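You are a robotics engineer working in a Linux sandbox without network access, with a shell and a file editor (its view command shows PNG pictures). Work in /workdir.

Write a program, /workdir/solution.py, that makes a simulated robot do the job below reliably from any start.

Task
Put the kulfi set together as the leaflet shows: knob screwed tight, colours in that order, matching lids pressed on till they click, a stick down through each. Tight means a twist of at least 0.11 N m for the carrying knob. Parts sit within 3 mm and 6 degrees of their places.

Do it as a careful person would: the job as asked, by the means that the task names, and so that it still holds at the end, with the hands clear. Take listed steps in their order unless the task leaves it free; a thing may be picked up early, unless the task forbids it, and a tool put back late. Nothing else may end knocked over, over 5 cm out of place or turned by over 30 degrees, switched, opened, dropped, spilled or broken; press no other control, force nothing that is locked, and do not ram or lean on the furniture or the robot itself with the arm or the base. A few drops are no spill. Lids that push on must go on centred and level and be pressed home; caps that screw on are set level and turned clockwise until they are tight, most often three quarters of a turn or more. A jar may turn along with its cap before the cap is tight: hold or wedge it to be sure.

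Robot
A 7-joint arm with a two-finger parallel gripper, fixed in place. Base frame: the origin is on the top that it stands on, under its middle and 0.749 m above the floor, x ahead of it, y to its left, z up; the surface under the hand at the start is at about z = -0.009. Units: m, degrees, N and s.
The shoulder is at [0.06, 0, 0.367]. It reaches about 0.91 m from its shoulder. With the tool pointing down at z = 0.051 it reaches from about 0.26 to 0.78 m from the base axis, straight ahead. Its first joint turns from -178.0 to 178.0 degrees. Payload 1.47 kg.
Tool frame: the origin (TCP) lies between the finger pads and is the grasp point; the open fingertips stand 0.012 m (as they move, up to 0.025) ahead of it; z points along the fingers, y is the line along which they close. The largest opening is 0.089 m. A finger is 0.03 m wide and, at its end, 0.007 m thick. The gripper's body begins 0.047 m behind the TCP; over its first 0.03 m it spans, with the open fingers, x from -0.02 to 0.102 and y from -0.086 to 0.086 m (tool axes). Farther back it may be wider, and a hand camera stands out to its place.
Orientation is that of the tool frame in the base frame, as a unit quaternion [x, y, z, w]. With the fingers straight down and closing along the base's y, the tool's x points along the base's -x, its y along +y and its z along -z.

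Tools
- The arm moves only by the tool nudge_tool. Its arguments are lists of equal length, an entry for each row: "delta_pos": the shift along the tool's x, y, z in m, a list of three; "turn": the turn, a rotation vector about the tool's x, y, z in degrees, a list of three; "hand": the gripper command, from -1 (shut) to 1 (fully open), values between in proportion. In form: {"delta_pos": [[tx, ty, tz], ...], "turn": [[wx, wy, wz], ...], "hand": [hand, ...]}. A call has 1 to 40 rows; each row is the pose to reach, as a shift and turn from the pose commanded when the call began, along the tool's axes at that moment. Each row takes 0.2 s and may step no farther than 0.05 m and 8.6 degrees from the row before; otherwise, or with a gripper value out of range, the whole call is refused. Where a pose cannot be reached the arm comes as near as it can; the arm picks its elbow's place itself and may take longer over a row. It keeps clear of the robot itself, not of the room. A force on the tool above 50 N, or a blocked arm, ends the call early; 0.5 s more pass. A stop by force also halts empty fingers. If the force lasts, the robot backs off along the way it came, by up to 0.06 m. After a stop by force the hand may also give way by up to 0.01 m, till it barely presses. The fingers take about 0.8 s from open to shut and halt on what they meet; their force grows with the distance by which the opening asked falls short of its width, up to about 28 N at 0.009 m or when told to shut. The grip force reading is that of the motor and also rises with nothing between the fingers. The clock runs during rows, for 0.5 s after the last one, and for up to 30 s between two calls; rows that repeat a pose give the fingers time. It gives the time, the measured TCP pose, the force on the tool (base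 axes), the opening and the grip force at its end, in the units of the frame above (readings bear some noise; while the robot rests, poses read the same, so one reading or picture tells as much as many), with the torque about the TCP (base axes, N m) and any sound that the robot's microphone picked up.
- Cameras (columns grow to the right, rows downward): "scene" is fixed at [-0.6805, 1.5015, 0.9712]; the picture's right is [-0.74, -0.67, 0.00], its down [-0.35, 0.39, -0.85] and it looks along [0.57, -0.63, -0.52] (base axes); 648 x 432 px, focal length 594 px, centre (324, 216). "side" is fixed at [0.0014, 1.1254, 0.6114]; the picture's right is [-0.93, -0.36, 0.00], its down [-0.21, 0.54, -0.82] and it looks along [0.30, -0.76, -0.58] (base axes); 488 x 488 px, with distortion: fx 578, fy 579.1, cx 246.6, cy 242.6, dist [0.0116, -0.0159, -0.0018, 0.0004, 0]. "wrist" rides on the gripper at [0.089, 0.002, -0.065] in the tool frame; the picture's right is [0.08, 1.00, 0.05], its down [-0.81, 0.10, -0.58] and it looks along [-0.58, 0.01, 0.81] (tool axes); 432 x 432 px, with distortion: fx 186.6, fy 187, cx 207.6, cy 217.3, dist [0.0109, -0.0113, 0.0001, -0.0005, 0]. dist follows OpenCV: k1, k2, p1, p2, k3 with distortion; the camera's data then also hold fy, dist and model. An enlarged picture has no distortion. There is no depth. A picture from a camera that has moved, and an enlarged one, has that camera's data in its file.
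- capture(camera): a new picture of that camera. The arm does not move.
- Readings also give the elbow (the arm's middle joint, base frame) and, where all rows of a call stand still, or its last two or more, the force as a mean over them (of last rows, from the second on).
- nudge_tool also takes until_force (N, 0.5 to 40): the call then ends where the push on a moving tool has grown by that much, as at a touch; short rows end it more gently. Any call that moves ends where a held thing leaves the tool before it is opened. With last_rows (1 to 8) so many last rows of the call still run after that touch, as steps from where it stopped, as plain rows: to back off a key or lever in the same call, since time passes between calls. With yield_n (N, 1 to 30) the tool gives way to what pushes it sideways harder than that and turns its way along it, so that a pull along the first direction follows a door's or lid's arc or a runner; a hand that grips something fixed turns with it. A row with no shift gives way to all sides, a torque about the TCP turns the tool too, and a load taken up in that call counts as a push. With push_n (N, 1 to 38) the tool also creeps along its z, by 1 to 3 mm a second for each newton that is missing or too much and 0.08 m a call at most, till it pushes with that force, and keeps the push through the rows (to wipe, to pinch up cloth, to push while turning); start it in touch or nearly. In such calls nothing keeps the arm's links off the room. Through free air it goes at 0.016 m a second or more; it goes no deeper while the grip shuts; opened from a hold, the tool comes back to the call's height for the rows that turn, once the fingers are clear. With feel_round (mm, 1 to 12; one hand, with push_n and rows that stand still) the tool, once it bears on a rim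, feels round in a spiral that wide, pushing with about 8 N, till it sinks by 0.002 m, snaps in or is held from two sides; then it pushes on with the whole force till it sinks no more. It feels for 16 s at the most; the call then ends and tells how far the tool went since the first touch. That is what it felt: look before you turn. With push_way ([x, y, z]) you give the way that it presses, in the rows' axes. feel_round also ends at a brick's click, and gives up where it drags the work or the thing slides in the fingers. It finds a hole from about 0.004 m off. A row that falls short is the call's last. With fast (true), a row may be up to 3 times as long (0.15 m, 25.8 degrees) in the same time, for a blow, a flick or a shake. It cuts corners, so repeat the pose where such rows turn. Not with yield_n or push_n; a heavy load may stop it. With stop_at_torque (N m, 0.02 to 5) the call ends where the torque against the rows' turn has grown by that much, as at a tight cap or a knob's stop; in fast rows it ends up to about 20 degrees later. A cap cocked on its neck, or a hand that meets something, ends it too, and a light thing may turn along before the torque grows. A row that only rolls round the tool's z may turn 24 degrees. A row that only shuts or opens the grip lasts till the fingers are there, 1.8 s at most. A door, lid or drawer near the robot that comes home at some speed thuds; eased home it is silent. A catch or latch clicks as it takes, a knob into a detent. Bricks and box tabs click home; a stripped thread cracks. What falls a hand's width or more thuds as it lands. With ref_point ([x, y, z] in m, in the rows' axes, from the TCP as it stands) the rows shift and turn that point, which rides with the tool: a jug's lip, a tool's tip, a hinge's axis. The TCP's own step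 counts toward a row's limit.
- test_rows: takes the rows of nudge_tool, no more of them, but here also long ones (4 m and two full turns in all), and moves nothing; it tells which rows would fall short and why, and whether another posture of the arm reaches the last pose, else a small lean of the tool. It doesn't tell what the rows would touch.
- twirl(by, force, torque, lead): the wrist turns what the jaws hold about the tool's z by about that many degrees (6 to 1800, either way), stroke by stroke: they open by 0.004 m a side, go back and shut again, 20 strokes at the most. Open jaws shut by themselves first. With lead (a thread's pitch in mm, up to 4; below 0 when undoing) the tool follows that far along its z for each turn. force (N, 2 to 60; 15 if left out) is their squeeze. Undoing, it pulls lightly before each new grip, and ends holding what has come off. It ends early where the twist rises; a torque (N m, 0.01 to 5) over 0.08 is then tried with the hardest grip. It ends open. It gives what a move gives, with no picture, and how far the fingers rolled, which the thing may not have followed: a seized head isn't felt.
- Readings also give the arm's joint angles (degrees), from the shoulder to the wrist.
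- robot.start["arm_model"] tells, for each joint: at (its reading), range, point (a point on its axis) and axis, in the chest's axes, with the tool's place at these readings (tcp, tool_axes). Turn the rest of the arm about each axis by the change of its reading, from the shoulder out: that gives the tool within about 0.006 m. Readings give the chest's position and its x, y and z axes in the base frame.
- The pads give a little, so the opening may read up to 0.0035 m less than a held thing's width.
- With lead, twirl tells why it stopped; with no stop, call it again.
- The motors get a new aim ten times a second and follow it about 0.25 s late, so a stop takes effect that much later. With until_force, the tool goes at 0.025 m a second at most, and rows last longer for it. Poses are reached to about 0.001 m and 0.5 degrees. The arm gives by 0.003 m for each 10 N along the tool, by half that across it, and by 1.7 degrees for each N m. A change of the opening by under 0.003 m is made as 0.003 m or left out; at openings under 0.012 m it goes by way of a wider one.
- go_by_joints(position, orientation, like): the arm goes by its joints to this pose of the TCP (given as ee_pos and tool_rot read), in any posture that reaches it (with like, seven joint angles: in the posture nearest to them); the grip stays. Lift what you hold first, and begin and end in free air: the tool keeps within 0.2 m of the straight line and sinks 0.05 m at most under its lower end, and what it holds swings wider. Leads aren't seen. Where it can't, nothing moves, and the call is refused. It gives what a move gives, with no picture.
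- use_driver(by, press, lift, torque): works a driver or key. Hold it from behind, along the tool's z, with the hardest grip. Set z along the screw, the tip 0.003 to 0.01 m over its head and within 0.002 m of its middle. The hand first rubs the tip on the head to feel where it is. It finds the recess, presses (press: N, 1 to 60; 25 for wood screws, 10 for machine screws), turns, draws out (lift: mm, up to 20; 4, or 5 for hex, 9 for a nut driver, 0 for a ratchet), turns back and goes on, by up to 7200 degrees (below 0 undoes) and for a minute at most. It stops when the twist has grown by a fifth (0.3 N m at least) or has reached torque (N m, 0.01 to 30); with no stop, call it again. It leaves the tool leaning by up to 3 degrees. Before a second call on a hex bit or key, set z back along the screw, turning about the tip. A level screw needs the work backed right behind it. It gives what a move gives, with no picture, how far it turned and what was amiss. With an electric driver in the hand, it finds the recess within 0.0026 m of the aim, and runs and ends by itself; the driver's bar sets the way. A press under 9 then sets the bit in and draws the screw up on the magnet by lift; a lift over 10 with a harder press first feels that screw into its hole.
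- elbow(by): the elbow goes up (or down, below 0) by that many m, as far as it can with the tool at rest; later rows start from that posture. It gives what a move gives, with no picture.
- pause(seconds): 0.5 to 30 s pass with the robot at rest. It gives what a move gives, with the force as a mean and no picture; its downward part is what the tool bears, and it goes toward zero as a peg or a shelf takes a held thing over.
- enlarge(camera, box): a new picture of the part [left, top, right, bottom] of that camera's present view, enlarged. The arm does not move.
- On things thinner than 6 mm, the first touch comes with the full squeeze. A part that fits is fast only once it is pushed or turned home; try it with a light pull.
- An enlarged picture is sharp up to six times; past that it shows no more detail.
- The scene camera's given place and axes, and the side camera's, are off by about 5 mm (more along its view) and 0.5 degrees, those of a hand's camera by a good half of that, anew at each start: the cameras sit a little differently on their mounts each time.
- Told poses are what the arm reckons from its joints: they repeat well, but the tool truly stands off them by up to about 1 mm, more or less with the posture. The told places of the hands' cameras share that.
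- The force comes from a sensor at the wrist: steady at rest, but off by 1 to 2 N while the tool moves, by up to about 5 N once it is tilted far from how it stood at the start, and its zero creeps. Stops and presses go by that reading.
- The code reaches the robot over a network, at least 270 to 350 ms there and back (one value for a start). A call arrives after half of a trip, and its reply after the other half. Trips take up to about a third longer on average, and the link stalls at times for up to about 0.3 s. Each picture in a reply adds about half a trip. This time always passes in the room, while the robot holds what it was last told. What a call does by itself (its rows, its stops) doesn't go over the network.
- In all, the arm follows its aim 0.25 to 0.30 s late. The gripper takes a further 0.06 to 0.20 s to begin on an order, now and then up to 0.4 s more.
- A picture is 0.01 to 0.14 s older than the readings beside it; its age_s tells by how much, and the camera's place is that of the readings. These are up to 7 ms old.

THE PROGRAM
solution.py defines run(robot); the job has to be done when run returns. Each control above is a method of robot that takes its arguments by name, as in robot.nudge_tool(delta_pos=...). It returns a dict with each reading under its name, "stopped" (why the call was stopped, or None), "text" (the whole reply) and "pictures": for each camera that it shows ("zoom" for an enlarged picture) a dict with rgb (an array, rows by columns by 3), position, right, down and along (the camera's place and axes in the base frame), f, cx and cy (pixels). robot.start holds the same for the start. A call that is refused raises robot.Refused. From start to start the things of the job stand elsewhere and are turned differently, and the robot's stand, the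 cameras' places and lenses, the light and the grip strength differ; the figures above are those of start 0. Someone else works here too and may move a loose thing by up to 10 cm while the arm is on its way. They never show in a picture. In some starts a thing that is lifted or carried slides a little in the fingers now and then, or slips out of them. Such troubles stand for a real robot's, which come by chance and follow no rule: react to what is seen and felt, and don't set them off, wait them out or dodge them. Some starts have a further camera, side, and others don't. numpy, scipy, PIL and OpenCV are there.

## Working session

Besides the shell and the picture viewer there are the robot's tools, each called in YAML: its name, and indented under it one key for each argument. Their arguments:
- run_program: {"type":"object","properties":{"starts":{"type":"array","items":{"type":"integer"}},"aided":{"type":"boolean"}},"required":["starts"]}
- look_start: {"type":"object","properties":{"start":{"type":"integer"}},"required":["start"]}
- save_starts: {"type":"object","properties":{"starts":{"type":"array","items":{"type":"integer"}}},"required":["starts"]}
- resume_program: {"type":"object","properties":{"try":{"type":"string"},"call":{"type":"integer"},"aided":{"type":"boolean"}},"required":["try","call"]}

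Start 0 reads:
t: 0.0
ee_pos: [-0.0237, 0.4984, 0.3231]
tool_rot: [0.001, 1.0, -0.001, 0.0]
force: [0.0, 0.0, 0.0]
moment: [0.0, 0.0, 0.0]
finger_gap: 0.0889
gripper_force: 0.1
joint angles: [94.2, 7.1, 5.6, 109.1, -0.7, 63.9, -79.9]
elbow: [0.0479, 0.087, 0.6507]
chest position: [0.0002, -0.0001, 0.367]
chest axes: [[1.0, 0.0, 0.0], [0.0, 1.0, 0.0], [0.0, 0.0, 1.0]]
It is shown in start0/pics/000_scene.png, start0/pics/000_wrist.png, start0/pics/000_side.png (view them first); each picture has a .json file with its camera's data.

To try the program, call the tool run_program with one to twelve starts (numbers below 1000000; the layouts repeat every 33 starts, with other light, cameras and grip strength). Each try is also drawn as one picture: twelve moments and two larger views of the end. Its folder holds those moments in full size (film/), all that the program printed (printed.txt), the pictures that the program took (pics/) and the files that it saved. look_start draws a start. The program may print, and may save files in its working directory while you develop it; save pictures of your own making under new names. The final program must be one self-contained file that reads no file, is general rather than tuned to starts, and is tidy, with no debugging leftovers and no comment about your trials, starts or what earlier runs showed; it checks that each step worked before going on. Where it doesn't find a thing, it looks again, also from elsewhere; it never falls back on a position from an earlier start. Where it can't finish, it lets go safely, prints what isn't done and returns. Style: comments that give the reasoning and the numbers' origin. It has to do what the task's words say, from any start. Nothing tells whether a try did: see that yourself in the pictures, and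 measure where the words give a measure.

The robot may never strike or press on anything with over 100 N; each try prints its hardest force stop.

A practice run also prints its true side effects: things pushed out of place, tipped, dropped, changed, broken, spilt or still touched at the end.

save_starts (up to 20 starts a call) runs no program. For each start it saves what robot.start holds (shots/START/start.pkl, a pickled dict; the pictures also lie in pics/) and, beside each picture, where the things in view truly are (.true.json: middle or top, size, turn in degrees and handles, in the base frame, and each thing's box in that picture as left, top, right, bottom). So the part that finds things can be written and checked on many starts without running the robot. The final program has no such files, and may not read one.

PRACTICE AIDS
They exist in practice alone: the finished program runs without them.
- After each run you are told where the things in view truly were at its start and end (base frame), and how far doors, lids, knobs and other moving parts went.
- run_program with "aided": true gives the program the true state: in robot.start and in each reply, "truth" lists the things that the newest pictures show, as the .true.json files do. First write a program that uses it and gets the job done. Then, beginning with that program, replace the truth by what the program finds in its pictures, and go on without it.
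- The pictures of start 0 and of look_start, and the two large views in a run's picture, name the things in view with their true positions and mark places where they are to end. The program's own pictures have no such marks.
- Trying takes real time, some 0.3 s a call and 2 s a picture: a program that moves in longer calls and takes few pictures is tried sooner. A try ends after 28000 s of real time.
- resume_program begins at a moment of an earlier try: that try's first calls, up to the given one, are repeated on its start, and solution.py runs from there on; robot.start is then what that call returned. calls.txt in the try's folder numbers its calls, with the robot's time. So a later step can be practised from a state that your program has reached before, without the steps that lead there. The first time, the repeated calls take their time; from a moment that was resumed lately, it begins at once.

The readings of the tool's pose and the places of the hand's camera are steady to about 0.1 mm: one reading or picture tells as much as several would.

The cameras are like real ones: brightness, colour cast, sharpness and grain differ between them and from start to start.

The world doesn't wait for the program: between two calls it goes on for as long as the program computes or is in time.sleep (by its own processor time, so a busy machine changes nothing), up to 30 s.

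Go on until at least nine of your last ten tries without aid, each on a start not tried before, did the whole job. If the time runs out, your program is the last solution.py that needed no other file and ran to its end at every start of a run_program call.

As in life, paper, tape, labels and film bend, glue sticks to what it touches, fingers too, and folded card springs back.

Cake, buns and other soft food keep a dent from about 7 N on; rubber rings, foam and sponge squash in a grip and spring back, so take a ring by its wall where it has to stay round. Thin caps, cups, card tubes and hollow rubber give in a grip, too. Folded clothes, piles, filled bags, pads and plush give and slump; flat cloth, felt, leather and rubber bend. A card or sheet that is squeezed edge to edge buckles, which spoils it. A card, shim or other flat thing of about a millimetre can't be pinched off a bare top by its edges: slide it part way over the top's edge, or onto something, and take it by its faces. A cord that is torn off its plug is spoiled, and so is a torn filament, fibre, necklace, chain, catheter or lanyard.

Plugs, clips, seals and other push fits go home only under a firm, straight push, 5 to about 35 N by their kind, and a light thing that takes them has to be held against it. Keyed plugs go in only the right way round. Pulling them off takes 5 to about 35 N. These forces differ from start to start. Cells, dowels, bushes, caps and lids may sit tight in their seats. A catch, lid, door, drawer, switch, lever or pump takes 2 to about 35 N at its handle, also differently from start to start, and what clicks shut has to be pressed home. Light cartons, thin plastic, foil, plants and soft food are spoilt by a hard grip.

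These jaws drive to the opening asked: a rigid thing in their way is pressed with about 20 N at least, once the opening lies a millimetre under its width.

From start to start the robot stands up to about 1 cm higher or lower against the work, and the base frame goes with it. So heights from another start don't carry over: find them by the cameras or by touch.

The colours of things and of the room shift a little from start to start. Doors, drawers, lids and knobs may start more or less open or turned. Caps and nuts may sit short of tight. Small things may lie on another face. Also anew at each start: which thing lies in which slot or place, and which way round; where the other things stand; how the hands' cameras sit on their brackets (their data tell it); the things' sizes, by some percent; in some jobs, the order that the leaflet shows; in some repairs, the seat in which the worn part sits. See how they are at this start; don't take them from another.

```bash
cd /workdir; ls -laR . | head -50; cat start0/pics/*.json
```

```text
.:
total 16
drwxr-xr-x  4 agent agent 4096 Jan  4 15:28 .
drwxr-xr-x 22 root  root  4096 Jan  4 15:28 ..
drwxr-xr-x  2 agent agent 4096 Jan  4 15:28 pics
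drwxr-xr-x  3 agent agent 4096 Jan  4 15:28 start0

./pics:
total 8
drwxr-xr-x 2 agent agent 4096 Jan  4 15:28 .
drwxr-xr-x 4 agent agent 4096 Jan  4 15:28 ..

./start0:
total 12
drwxr-xr-x 3 agent agent 4096 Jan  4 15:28 .
drwxr-xr-x 4 agent agent 4096 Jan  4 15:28 ..
drwxr-xr-x 2 agent agent 4096 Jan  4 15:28 pics

./start0/pics:
total 1096
drwxr-xr-x 2 agent agent   4096 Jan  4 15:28 .
drwxr-xr-x 3 agent agent   4096 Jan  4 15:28 ..
-rw-r--r-- 1 agent agent    199 Jan  1  1970 000_scene.json
-rw-r--r-- 1 agent agent 452793 Jan  1  1970 000_scene.png
-rw-r--r-- 1 agent agent    278 Jan  1  1970 000_side.json
-rw-r--r-- 1 agent agent 389925 Jan  1  1970 000_side.png
-rw-r--r-- 1 agent agent    275 Jan  1  1970 000_wrist.json
-rw-r--r-- 1 agent agent 251101 Jan  1  1970 000_wrist.png
{"position": [-0.6805, 1.5015, 0.9712], "right": [-0.7419, -0.6705, 0.0], "down": [-0.3514, 0.3889, -0.8516], "along": [0.571, -0.6318, -0.5241], "f": 593.5, "cx": 324.0, "cy": 216.0, "age_s": 0.071}{"position": [0.0014, 1.1254, 0.6114], "right": [-0.9321, -0.3621, 0.0], "down": [-0.2098, 0.5401, -0.8151], "along": [0.2952, -0.7597, -0.5794], "f": 578.0, "cx": 246.6, "cy": 242.6, "fy": 579.1, "dist": [0.0116, -0.0159, -0.0018, 0.0004, 0], "model": "radial", "age_s": 0.084}{"position": [-0.1126, 0.5, 0.3891], "right": [-0.0832, 0.9953, -0.0497], "down": [0.8087, 0.0966, 0.5802], "along": [0.5824, 0.008, -0.8129], "f": 186.6, "cx": 207.6, "cy": 217.3, "fy": 187.0, "dist": [0.0109, -0.0113, 0.0001, -0.0005, 0], "model": "radial", "age_s": 0.086}
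```

View /workdir/start0/pics/000_scene.png

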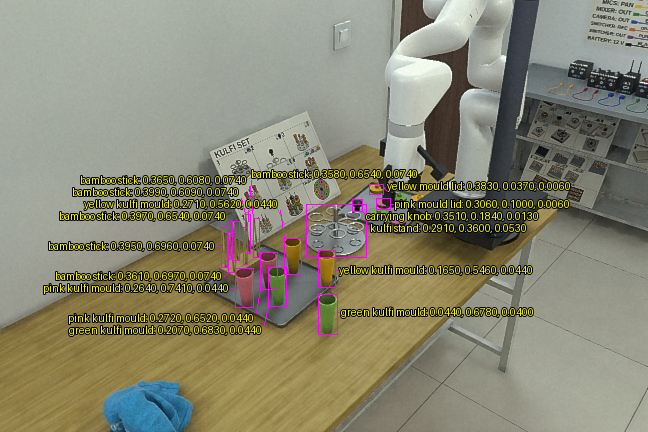

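View /workdir/start0/pics/000_wrist.png

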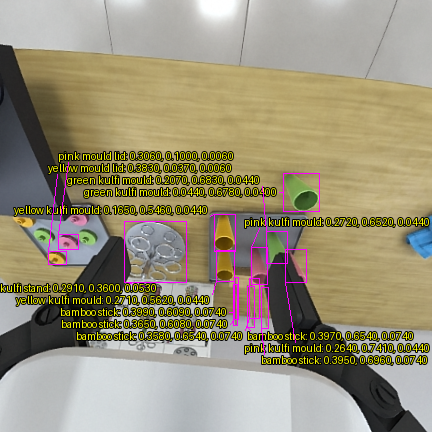

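View /workdir/start0/pics/000_side.png

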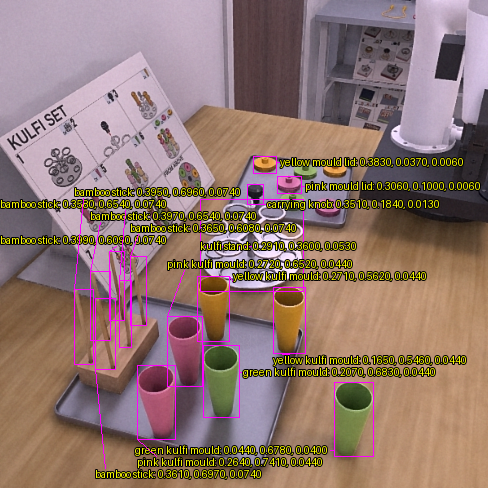

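save_starts:
  starts: [0,1,2,3,4,5,6,7,8,9,10,11,12,13,14,15,16,17,18,19]

```text
shots/0: start.pkl, pics/000_scene.true.json, pics/000_wrist.true.json, pics/000_side.true.json
shots/1: start.pkl, pics/000_scene.true.json, pics/000_wrist.true.json, pics/000_side.true.json
shots/2: start.pkl, pics/000_scene.true.json, pics/000_wrist.true.json, pics/000_side.true.json
shots/3: start.pkl, pics/000_scene.true.json, pics/000_wrist.true.json, pics/000_side.true.json
shots/4: start.pkl, pics/000_scene.true.json, pics/000_wrist.true.json, pics/000_side.true.json
shots/5: start.pkl, pics/000_scene.true.json, pics/000_wrist.true.json, pics/000_side.true.json
shots/6: start.pkl, pics/000_scene.true.json, pics/000_wrist.true.json, pics/000_side.true.json
shots/7: start.pkl, pics/000_scene.true.json, pics/000_wrist.true.json, pics/000_side.true.json
shots/8: start.pkl, pics/000_scene.true.json, pics/000_wrist.true.json, pics/000_side.true.json
shots/9: start.pkl, pics/000_scene.true.json, pics/000_wrist.true.json, pics/000_side.true.json
shots/10: start.pkl, pics/000_scene.true.json, pics/000_wrist.true.json, pics/000_side.true.json
shots/11: start.pkl, pics/000_scene.true.json, pics/000_wrist.true.json, pics/000_side.true.json
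shots/12: start.pkl, pics/000_scene.true.json, pics/000_wrist.true.json, pics/000_side.true.json
shots/13: start.pkl, pics/000_scene.true.json, pics/000_wrist.true.json, pics/000_side.true.json
shots/14: start.pkl, pics/000_scene.true.json, pics/000_wrist.true.json, pics/000_side.true.json
shots/15: start.pkl, pics/000_scene.true.json, pics/000_wrist.true.json, pics/000_side.true.json
shots/16: start.pkl, pics/000_scene.true.json, pics/000_wrist.true.json, pics/000_side.true.json
shots/17: start.pkl, pics/000_scene.true.json, pics/000_wrist.true.json, pics/000_side.true.json
shots/18: start.pkl, pics/000_scene.true.json, pics/000_wrist.true.json, pics/000_side.true.json
shots/19: start.pkl, pics/000_scene.true.json, pics/000_wrist.true.json, pics/000_side.true.json
```

```bash
cd /workdir; ls -R shots | head -40; nproc; free -g; python3 -c "import cv2,scipy,numpy;print(cv2.__version__,scipy.__version__,numpy.__version__)"; pip list 2>/dev/null
```

```text
shots:
0
1
10
11
12
13
14
15
16
17
18
19
2
3
4
5
6
7
8
9

shots/0:
pics
start.pkl

shots/0/pics:
000_scene.json
000_scene.png
000_scene.true.json
000_side.json
000_side.png
000_side.true.json
000_wrist.json
000_wrist.png
000_wrist.true.json

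shots/1:
pics
start.pkl
2
               total        used        free      shared  buff/cache   available
Mem:               3           0           3           0           0           3
Swap:              0           0           0
4.12.0 1.16.1 2.3.5
```

```bash
cd /workdir; cat shots/0/pics/000_side.true.json; echo; python3 -c "
import pickle
d=pickle.load(open('shots/0/start.pkl','rb'))
for k,v in d.items():
    if k!='pictures': print(k,v)
for k,v in d['pictures'].items(): print(k,{a:b for a,b in v.items() if a!='rgb'})
"
```

```text
{"time_s": 0.0, "things": [{"name": "kulfi stand", "centre": [0.291, 0.36, 0.053], "size": [0.18, 0.18, 0.124], "yaw": -104.0, "tilt": 0, "foot_top_z": [-0.009, 0.115], "box": [200, 199, 303, 291]}, {"name": "yellow kulfi mould", "centre": [0.271, 0.562, 0.044], "size": [0.044, 0.044, 0.098], "yaw": -42.0, "tilt": 0, "foot_top_z": [-0.005, 0.093], "box": [197, 276, 229, 341]}, {"name": "bamboo stick", "centre": [0.399, 0.609, 0.074], "size": [0.005, 0.005, 0.15], "yaw": -94.0, "tilt": 2, "foot_top_z": [-0.001, 0.149], "box": [109, 251, 124, 320]}, {"name": "pink kulfi mould", "centre": [0.272, 0.652, 0.044], "size": [0.044, 0.044, 0.098], "yaw": -85.0, "tilt": 0, "foot_top_z": [-0.005, 0.093], "box": [167, 316, 202, 386]}, {"name": "bamboo stick", "centre": [0.365, 0.608, 0.074], "size": [0.005, 0.005, 0.15], "yaw": -88.0, "tilt": 2, "foot_top_z": [-0.001, 0.149], "box": [130, 256, 146, 325]}, {"name": "green kulfi mould", "centre": [0.044, 0.678, 0.04], "size": [0.044, 0.044, 0.098], "yaw": 31.0, "tilt": 0, "foot_top_z": [-0.009, 0.089], "box": [334, 382, 373, 456]}, {"name": "bamboo stick", "centre": [0.397, 0.654, 0.074], "size": [0.005, 0.005, 0.15], "yaw": -69.0, "tilt": 2, "foot_top_z": [-0.001, 0.149], "box": [90, 271, 110, 340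]}, {"name": "yellow kulfi mould", "centre": [0.165, 0.546, 0.044], "size": [0.044, 0.044, 0.098], "yaw": 150.0, "tilt": 0, "foot_top_z": [-0.005, 0.093], "box": [273, 287, 305, 353]}, {"name": "bamboo stick", "centre": [0.358, 0.654, 0.074], "size": [0.005, 0.005, 0.15], "yaw": -142.0, "tilt": 3, "foot_top_z": [-0.001, 0.149], "box": [119, 280, 131, 347]}, {"name": "pink kulfi mould", "centre": [0.264, 0.741, 0.044], "size": [0.044, 0.044, 0.098], "yaw": 170.0, "tilt": 0, "foot_top_z": [-0.005, 0.093], "box": [137, 365, 175, 439]}, {"name": "bamboo stick", "centre": [0.395, 0.696, 0.074], "size": [0.005, 0.005, 0.15], "yaw": -109.0, "tilt": 4, "foot_top_z": [-0.001, 0.149], "box": [74, 289, 93, 364]}, {"name": "green kulfi mould", "centre": [0.207, 0.683, 0.044], "size": [0.044, 0.044, 0.098], "yaw": 68.0, "tilt": 0, "foot_top_z": [-0.005, 0.093], "box": [203, 345, 239, 417]}, {"name": "bamboo stick", "centre": [0.361, 0.697, 0.074], "size": [0.005, 0.005, 0.15], "yaw": -88.0, "tilt": 2, "foot_top_z": [-0.001, 0.149], "box": [95, 298, 115, 369]}, {"name": "carrying knob", "centre": [0.351, 0.184, 0.013], "size": [0.032, 0.032, 0.036], "yaw": 124.0, "tilt": 0, "foot_top_z": [-0.005, 0.031], "box": [247, 184, 263, 204]}, {"name": "yellow mould lid", "centre": [0.383, 0.037, 0.006], "size": [0.051, 0.051, 0.023], "yaw": -131.0, "tilt": 0, "foot_top_z": [-0.005, 0.018], "box": [253, 156, 276, 173]}, {"name": "pink mould lid", "centre": [0.306, 0.1, 0.006], "size": [0.051, 0.051, 0.023], "yaw": 155.0, "tilt": 0, "foot_top_z": [-0.005, 0.018], "box": [277, 176, 301, 193]}]}
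stopped None
text t: 0.0
ee_pos: [-0.0237, 0.4984, 0.3231]
tool_rot: [0.001, 1.0, -0.001, 0.0]
force: [0.0, 0.0, 0.0]
moment: [0.0, 0.0, 0.0]
finger_gap: 0.0889
gripper_force: 0.1
joint angles: [94.2, 7.1, 5.6, 109.1, -0.7, 63.9, -79.9]
elbow: [0.0479, 0.087, 0.6507]
chest position: [0.0002, -0.0001, 0.367]
chest axes: [[1.0, 0.0, 0.0], [0.0, 1.0, 0.0], [0.0, 0.0, 1.0]]
t 0.0
ee_pos [-0.0237, 0.4984, 0.3231]
tool_rot [0.001, 1.0, -0.001, 0.0]
force [0.0, 0.0, 0.0]
moment [0.0, 0.0, 0.0]
finger_gap 0.0889
gripper_force 0.1
joint angles [94.2, 7.1, 5.6, 109.1, -0.7, 63.9, -79.9]
elbow [0.0479, 0.087, 0.6507]
chest position [0.0002, -0.0001, 0.367]
chest axes [[1.0, 0.0, 0.0], [0.0, 1.0, 0.0], [0.0, 0.0, 1.0]]
arm_model {'at': [94.16, 7.1, 5.63, 109.1, -0.72, 63.88, -79.87], 'range': [[-175.0, 175.0], [-116.0, 118.0], [-175.0, 175.0], [-3.0, 181.0], [-175.0, 175.0], [-95.0, 178.0], [-175.0, 175.0]], 'point': [[0.06, 0.0, 0.0], [0.06, 0.0, 0.0], [0.0574, 0.0361, 0.2908], [0.0485, 0.0875, 0.2843], [-0.0103, 0.4239, 0.2029], [-0.0103, 0.4239, 0.2029], [-0.0236, 0.4987, 0.1058]], 'axis': [[0.0, 0.0, 1.0], [-0.9974, -0.0725, 0.0], [-0.009, 0.1233, 0.9923], [-0.9855, -0.1692, 0.0121], [-0.1572, 0.8837, -0.4409], [-0.9846, -0.1747, 0.0008], [-0.0006, -0.0009, -1.0]], 'slides': [False, False, False, False, False, False, False], 'tcp': [-0.0237, 0.4985, -0.044], 'tool_axes': [[-1.0, 0.0013, 0.0006], [0.0013, 1.0, -0.0009], [-0.0006, -0.0009, -1.0]]}
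scene {'position': array([-0.6805,  1.5015,  0.9712]), 'right': array([-0.7419, -0.6705,  0.    ]), 'down': array([-0.3514,  0.3889, -0.8516]), 'along': array([ 0.571 , -0.6318, -0.5241]), 'f': 593.5, 'cx': 324.0, 'cy': 216.0, 'age_s': 0.071}
wrist {'position': array([-0.1126,  0.5   ,  0.3891]), 'right': array([-0.0832,  0.9953, -0.0497]), 'down': array([0.8087, 0.0966, 0.5802]), 'along': array([ 0.5824,  0.008 , -0.8129]), 'f': 186.6, 'cx': 207.6, 'cy': 217.3, 'fy': 187.0, 'dist': array([ 0.0109, -0.0113,  0.0001, -0.0005,  0.    ]), 'model': 'radial', 'age_s': 0.086}
side {'position': array([0.0014, 1.1254, 0.6114]), 'right': array([-0.9321, -0.3621,  0.    ]), 'down': array([-0.2098,  0.5401, -0.8151]), 'along': array([ 0.2952, -0.7597, -0.5794]), 'f': 578.0, 'cx': 246.6, 'cy': 242.6, 'fy': 579.1, 'dist': array([ 0.0116, -0.0159, -0.0018,  0.0004,  0.    ]), 'model': 'radial', 'age_s': 0.084}
```

```bash
cd /workdir; mkdir -p dev; python3 -c "
import cv2,numpy as np
ims=[cv2.imread(f'shots/{i}/pics/000_side.png') for i in range(20)]
print([i.shape for i in ims])
for k in range(2):
  cv2.imwrite(f'dev/m{k}.png',np.vstack([np.hstack([cv2.resize(x,(488,488)) for x in ims[k*9+r*3:k*9+r*3+3]]) for r in range(3)]))
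"
```

```text
[(488, 488, 3), (488, 488, 3), (488, 488, 3), (488, 488, 3), (488, 488, 3), (488, 488, 3), (488, 488, 3), (488, 488, 3), (488, 488, 3), (488, 488, 3), (488, 488, 3), (488, 488, 3), (488, 488, 3), (488, 488, 3), (488, 488, 3), (488, 488, 3), (488, 488, 3), (488, 488, 3), (488, 488, 3), (488, 488, 3)]
```

View /workdir/dev/m0.png

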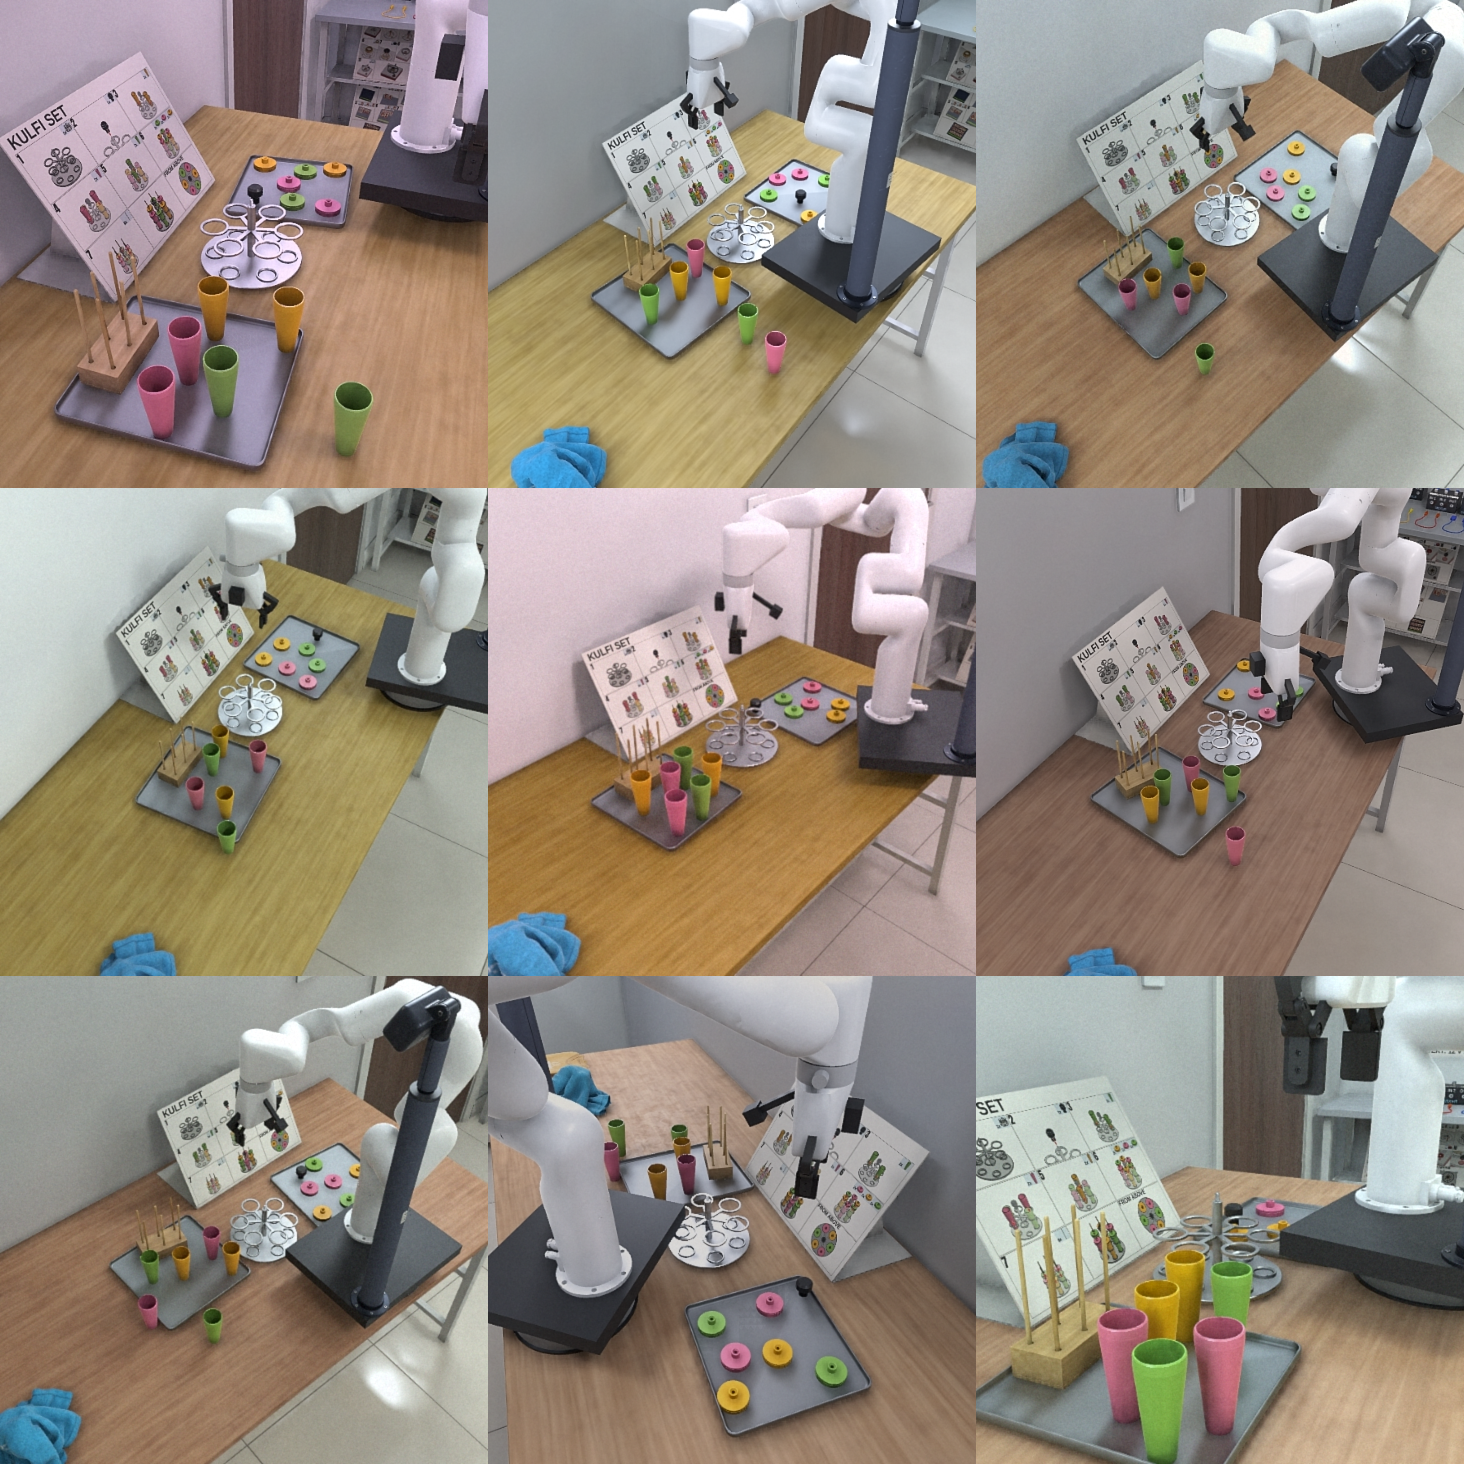

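save_starts:
  starts: [20,21,22,23,24,25,26,27,28,29,30,31,32,33,34,35,36,37,38,39]

```text
shots/20: start.pkl, pics/000_scene.true.json, pics/000_wrist.true.json, pics/000_side.true.json
shots/21: start.pkl, pics/000_scene.true.json, pics/000_wrist.true.json, pics/000_side.true.json
shots/22: start.pkl, pics/000_scene.true.json, pics/000_wrist.true.json, pics/000_side.true.json
shots/23: start.pkl, pics/000_scene.true.json, pics/000_wrist.true.json, pics/000_side.true.json
shots/24: start.pkl, pics/000_scene.true.json, pics/000_wrist.true.json, pics/000_side.true.json
shots/25: start.pkl, pics/000_scene.true.json, pics/000_wrist.true.json, pics/000_side.true.json
shots/26: start.pkl, pics/000_scene.true.json, pics/000_wrist.true.json, pics/000_side.true.json
shots/27: start.pkl, pics/000_scene.true.json, pics/000_wrist.true.json, pics/000_side.true.json
shots/28: start.pkl, pics/000_scene.true.json, pics/000_wrist.true.json, pics/000_side.true.json
shots/29: start.pkl, pics/000_scene.true.json, pics/000_wrist.true.json, pics/000_side.true.json
shots/30: start.pkl, pics/000_scene.true.json, pics/000_wrist.true.json, pics/000_side.true.json
shots/31: start.pkl, pics/000_scene.true.json, pics/000_wrist.true.json, pics/000_side.true.json
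shots/32: start.pkl, pics/000_scene.true.json, pics/000_wrist.true.json, pics/000_side.true.json
shots/33: start.pkl, pics/000_scene.true.json, pics/000_wrist.true.json, pics/000_side.true.json
shots/34: start.pkl, pics/000_scene.true.json, pics/000_wrist.true.json, pics/000_side.true.json
shots/35: start.pkl, pics/000_scene.true.json, pics/000_wrist.true.json, pics/000_side.true.json
shots/36: start.pkl, pics/000_scene.true.json, pics/000_wrist.true.json, pics/000_side.true.json
shots/37: start.pkl, pics/000_scene.true.json, pics/000_wrist.true.json, pics/000_side.true.json
shots/38: start.pkl, pics/000_scene.true.json, pics/000_wrist.true.json, pics/000_side.true.json
shots/39: start.pkl, pics/000_scene.true.json, pics/000_wrist.true.json, pics/000_side.true.json
```

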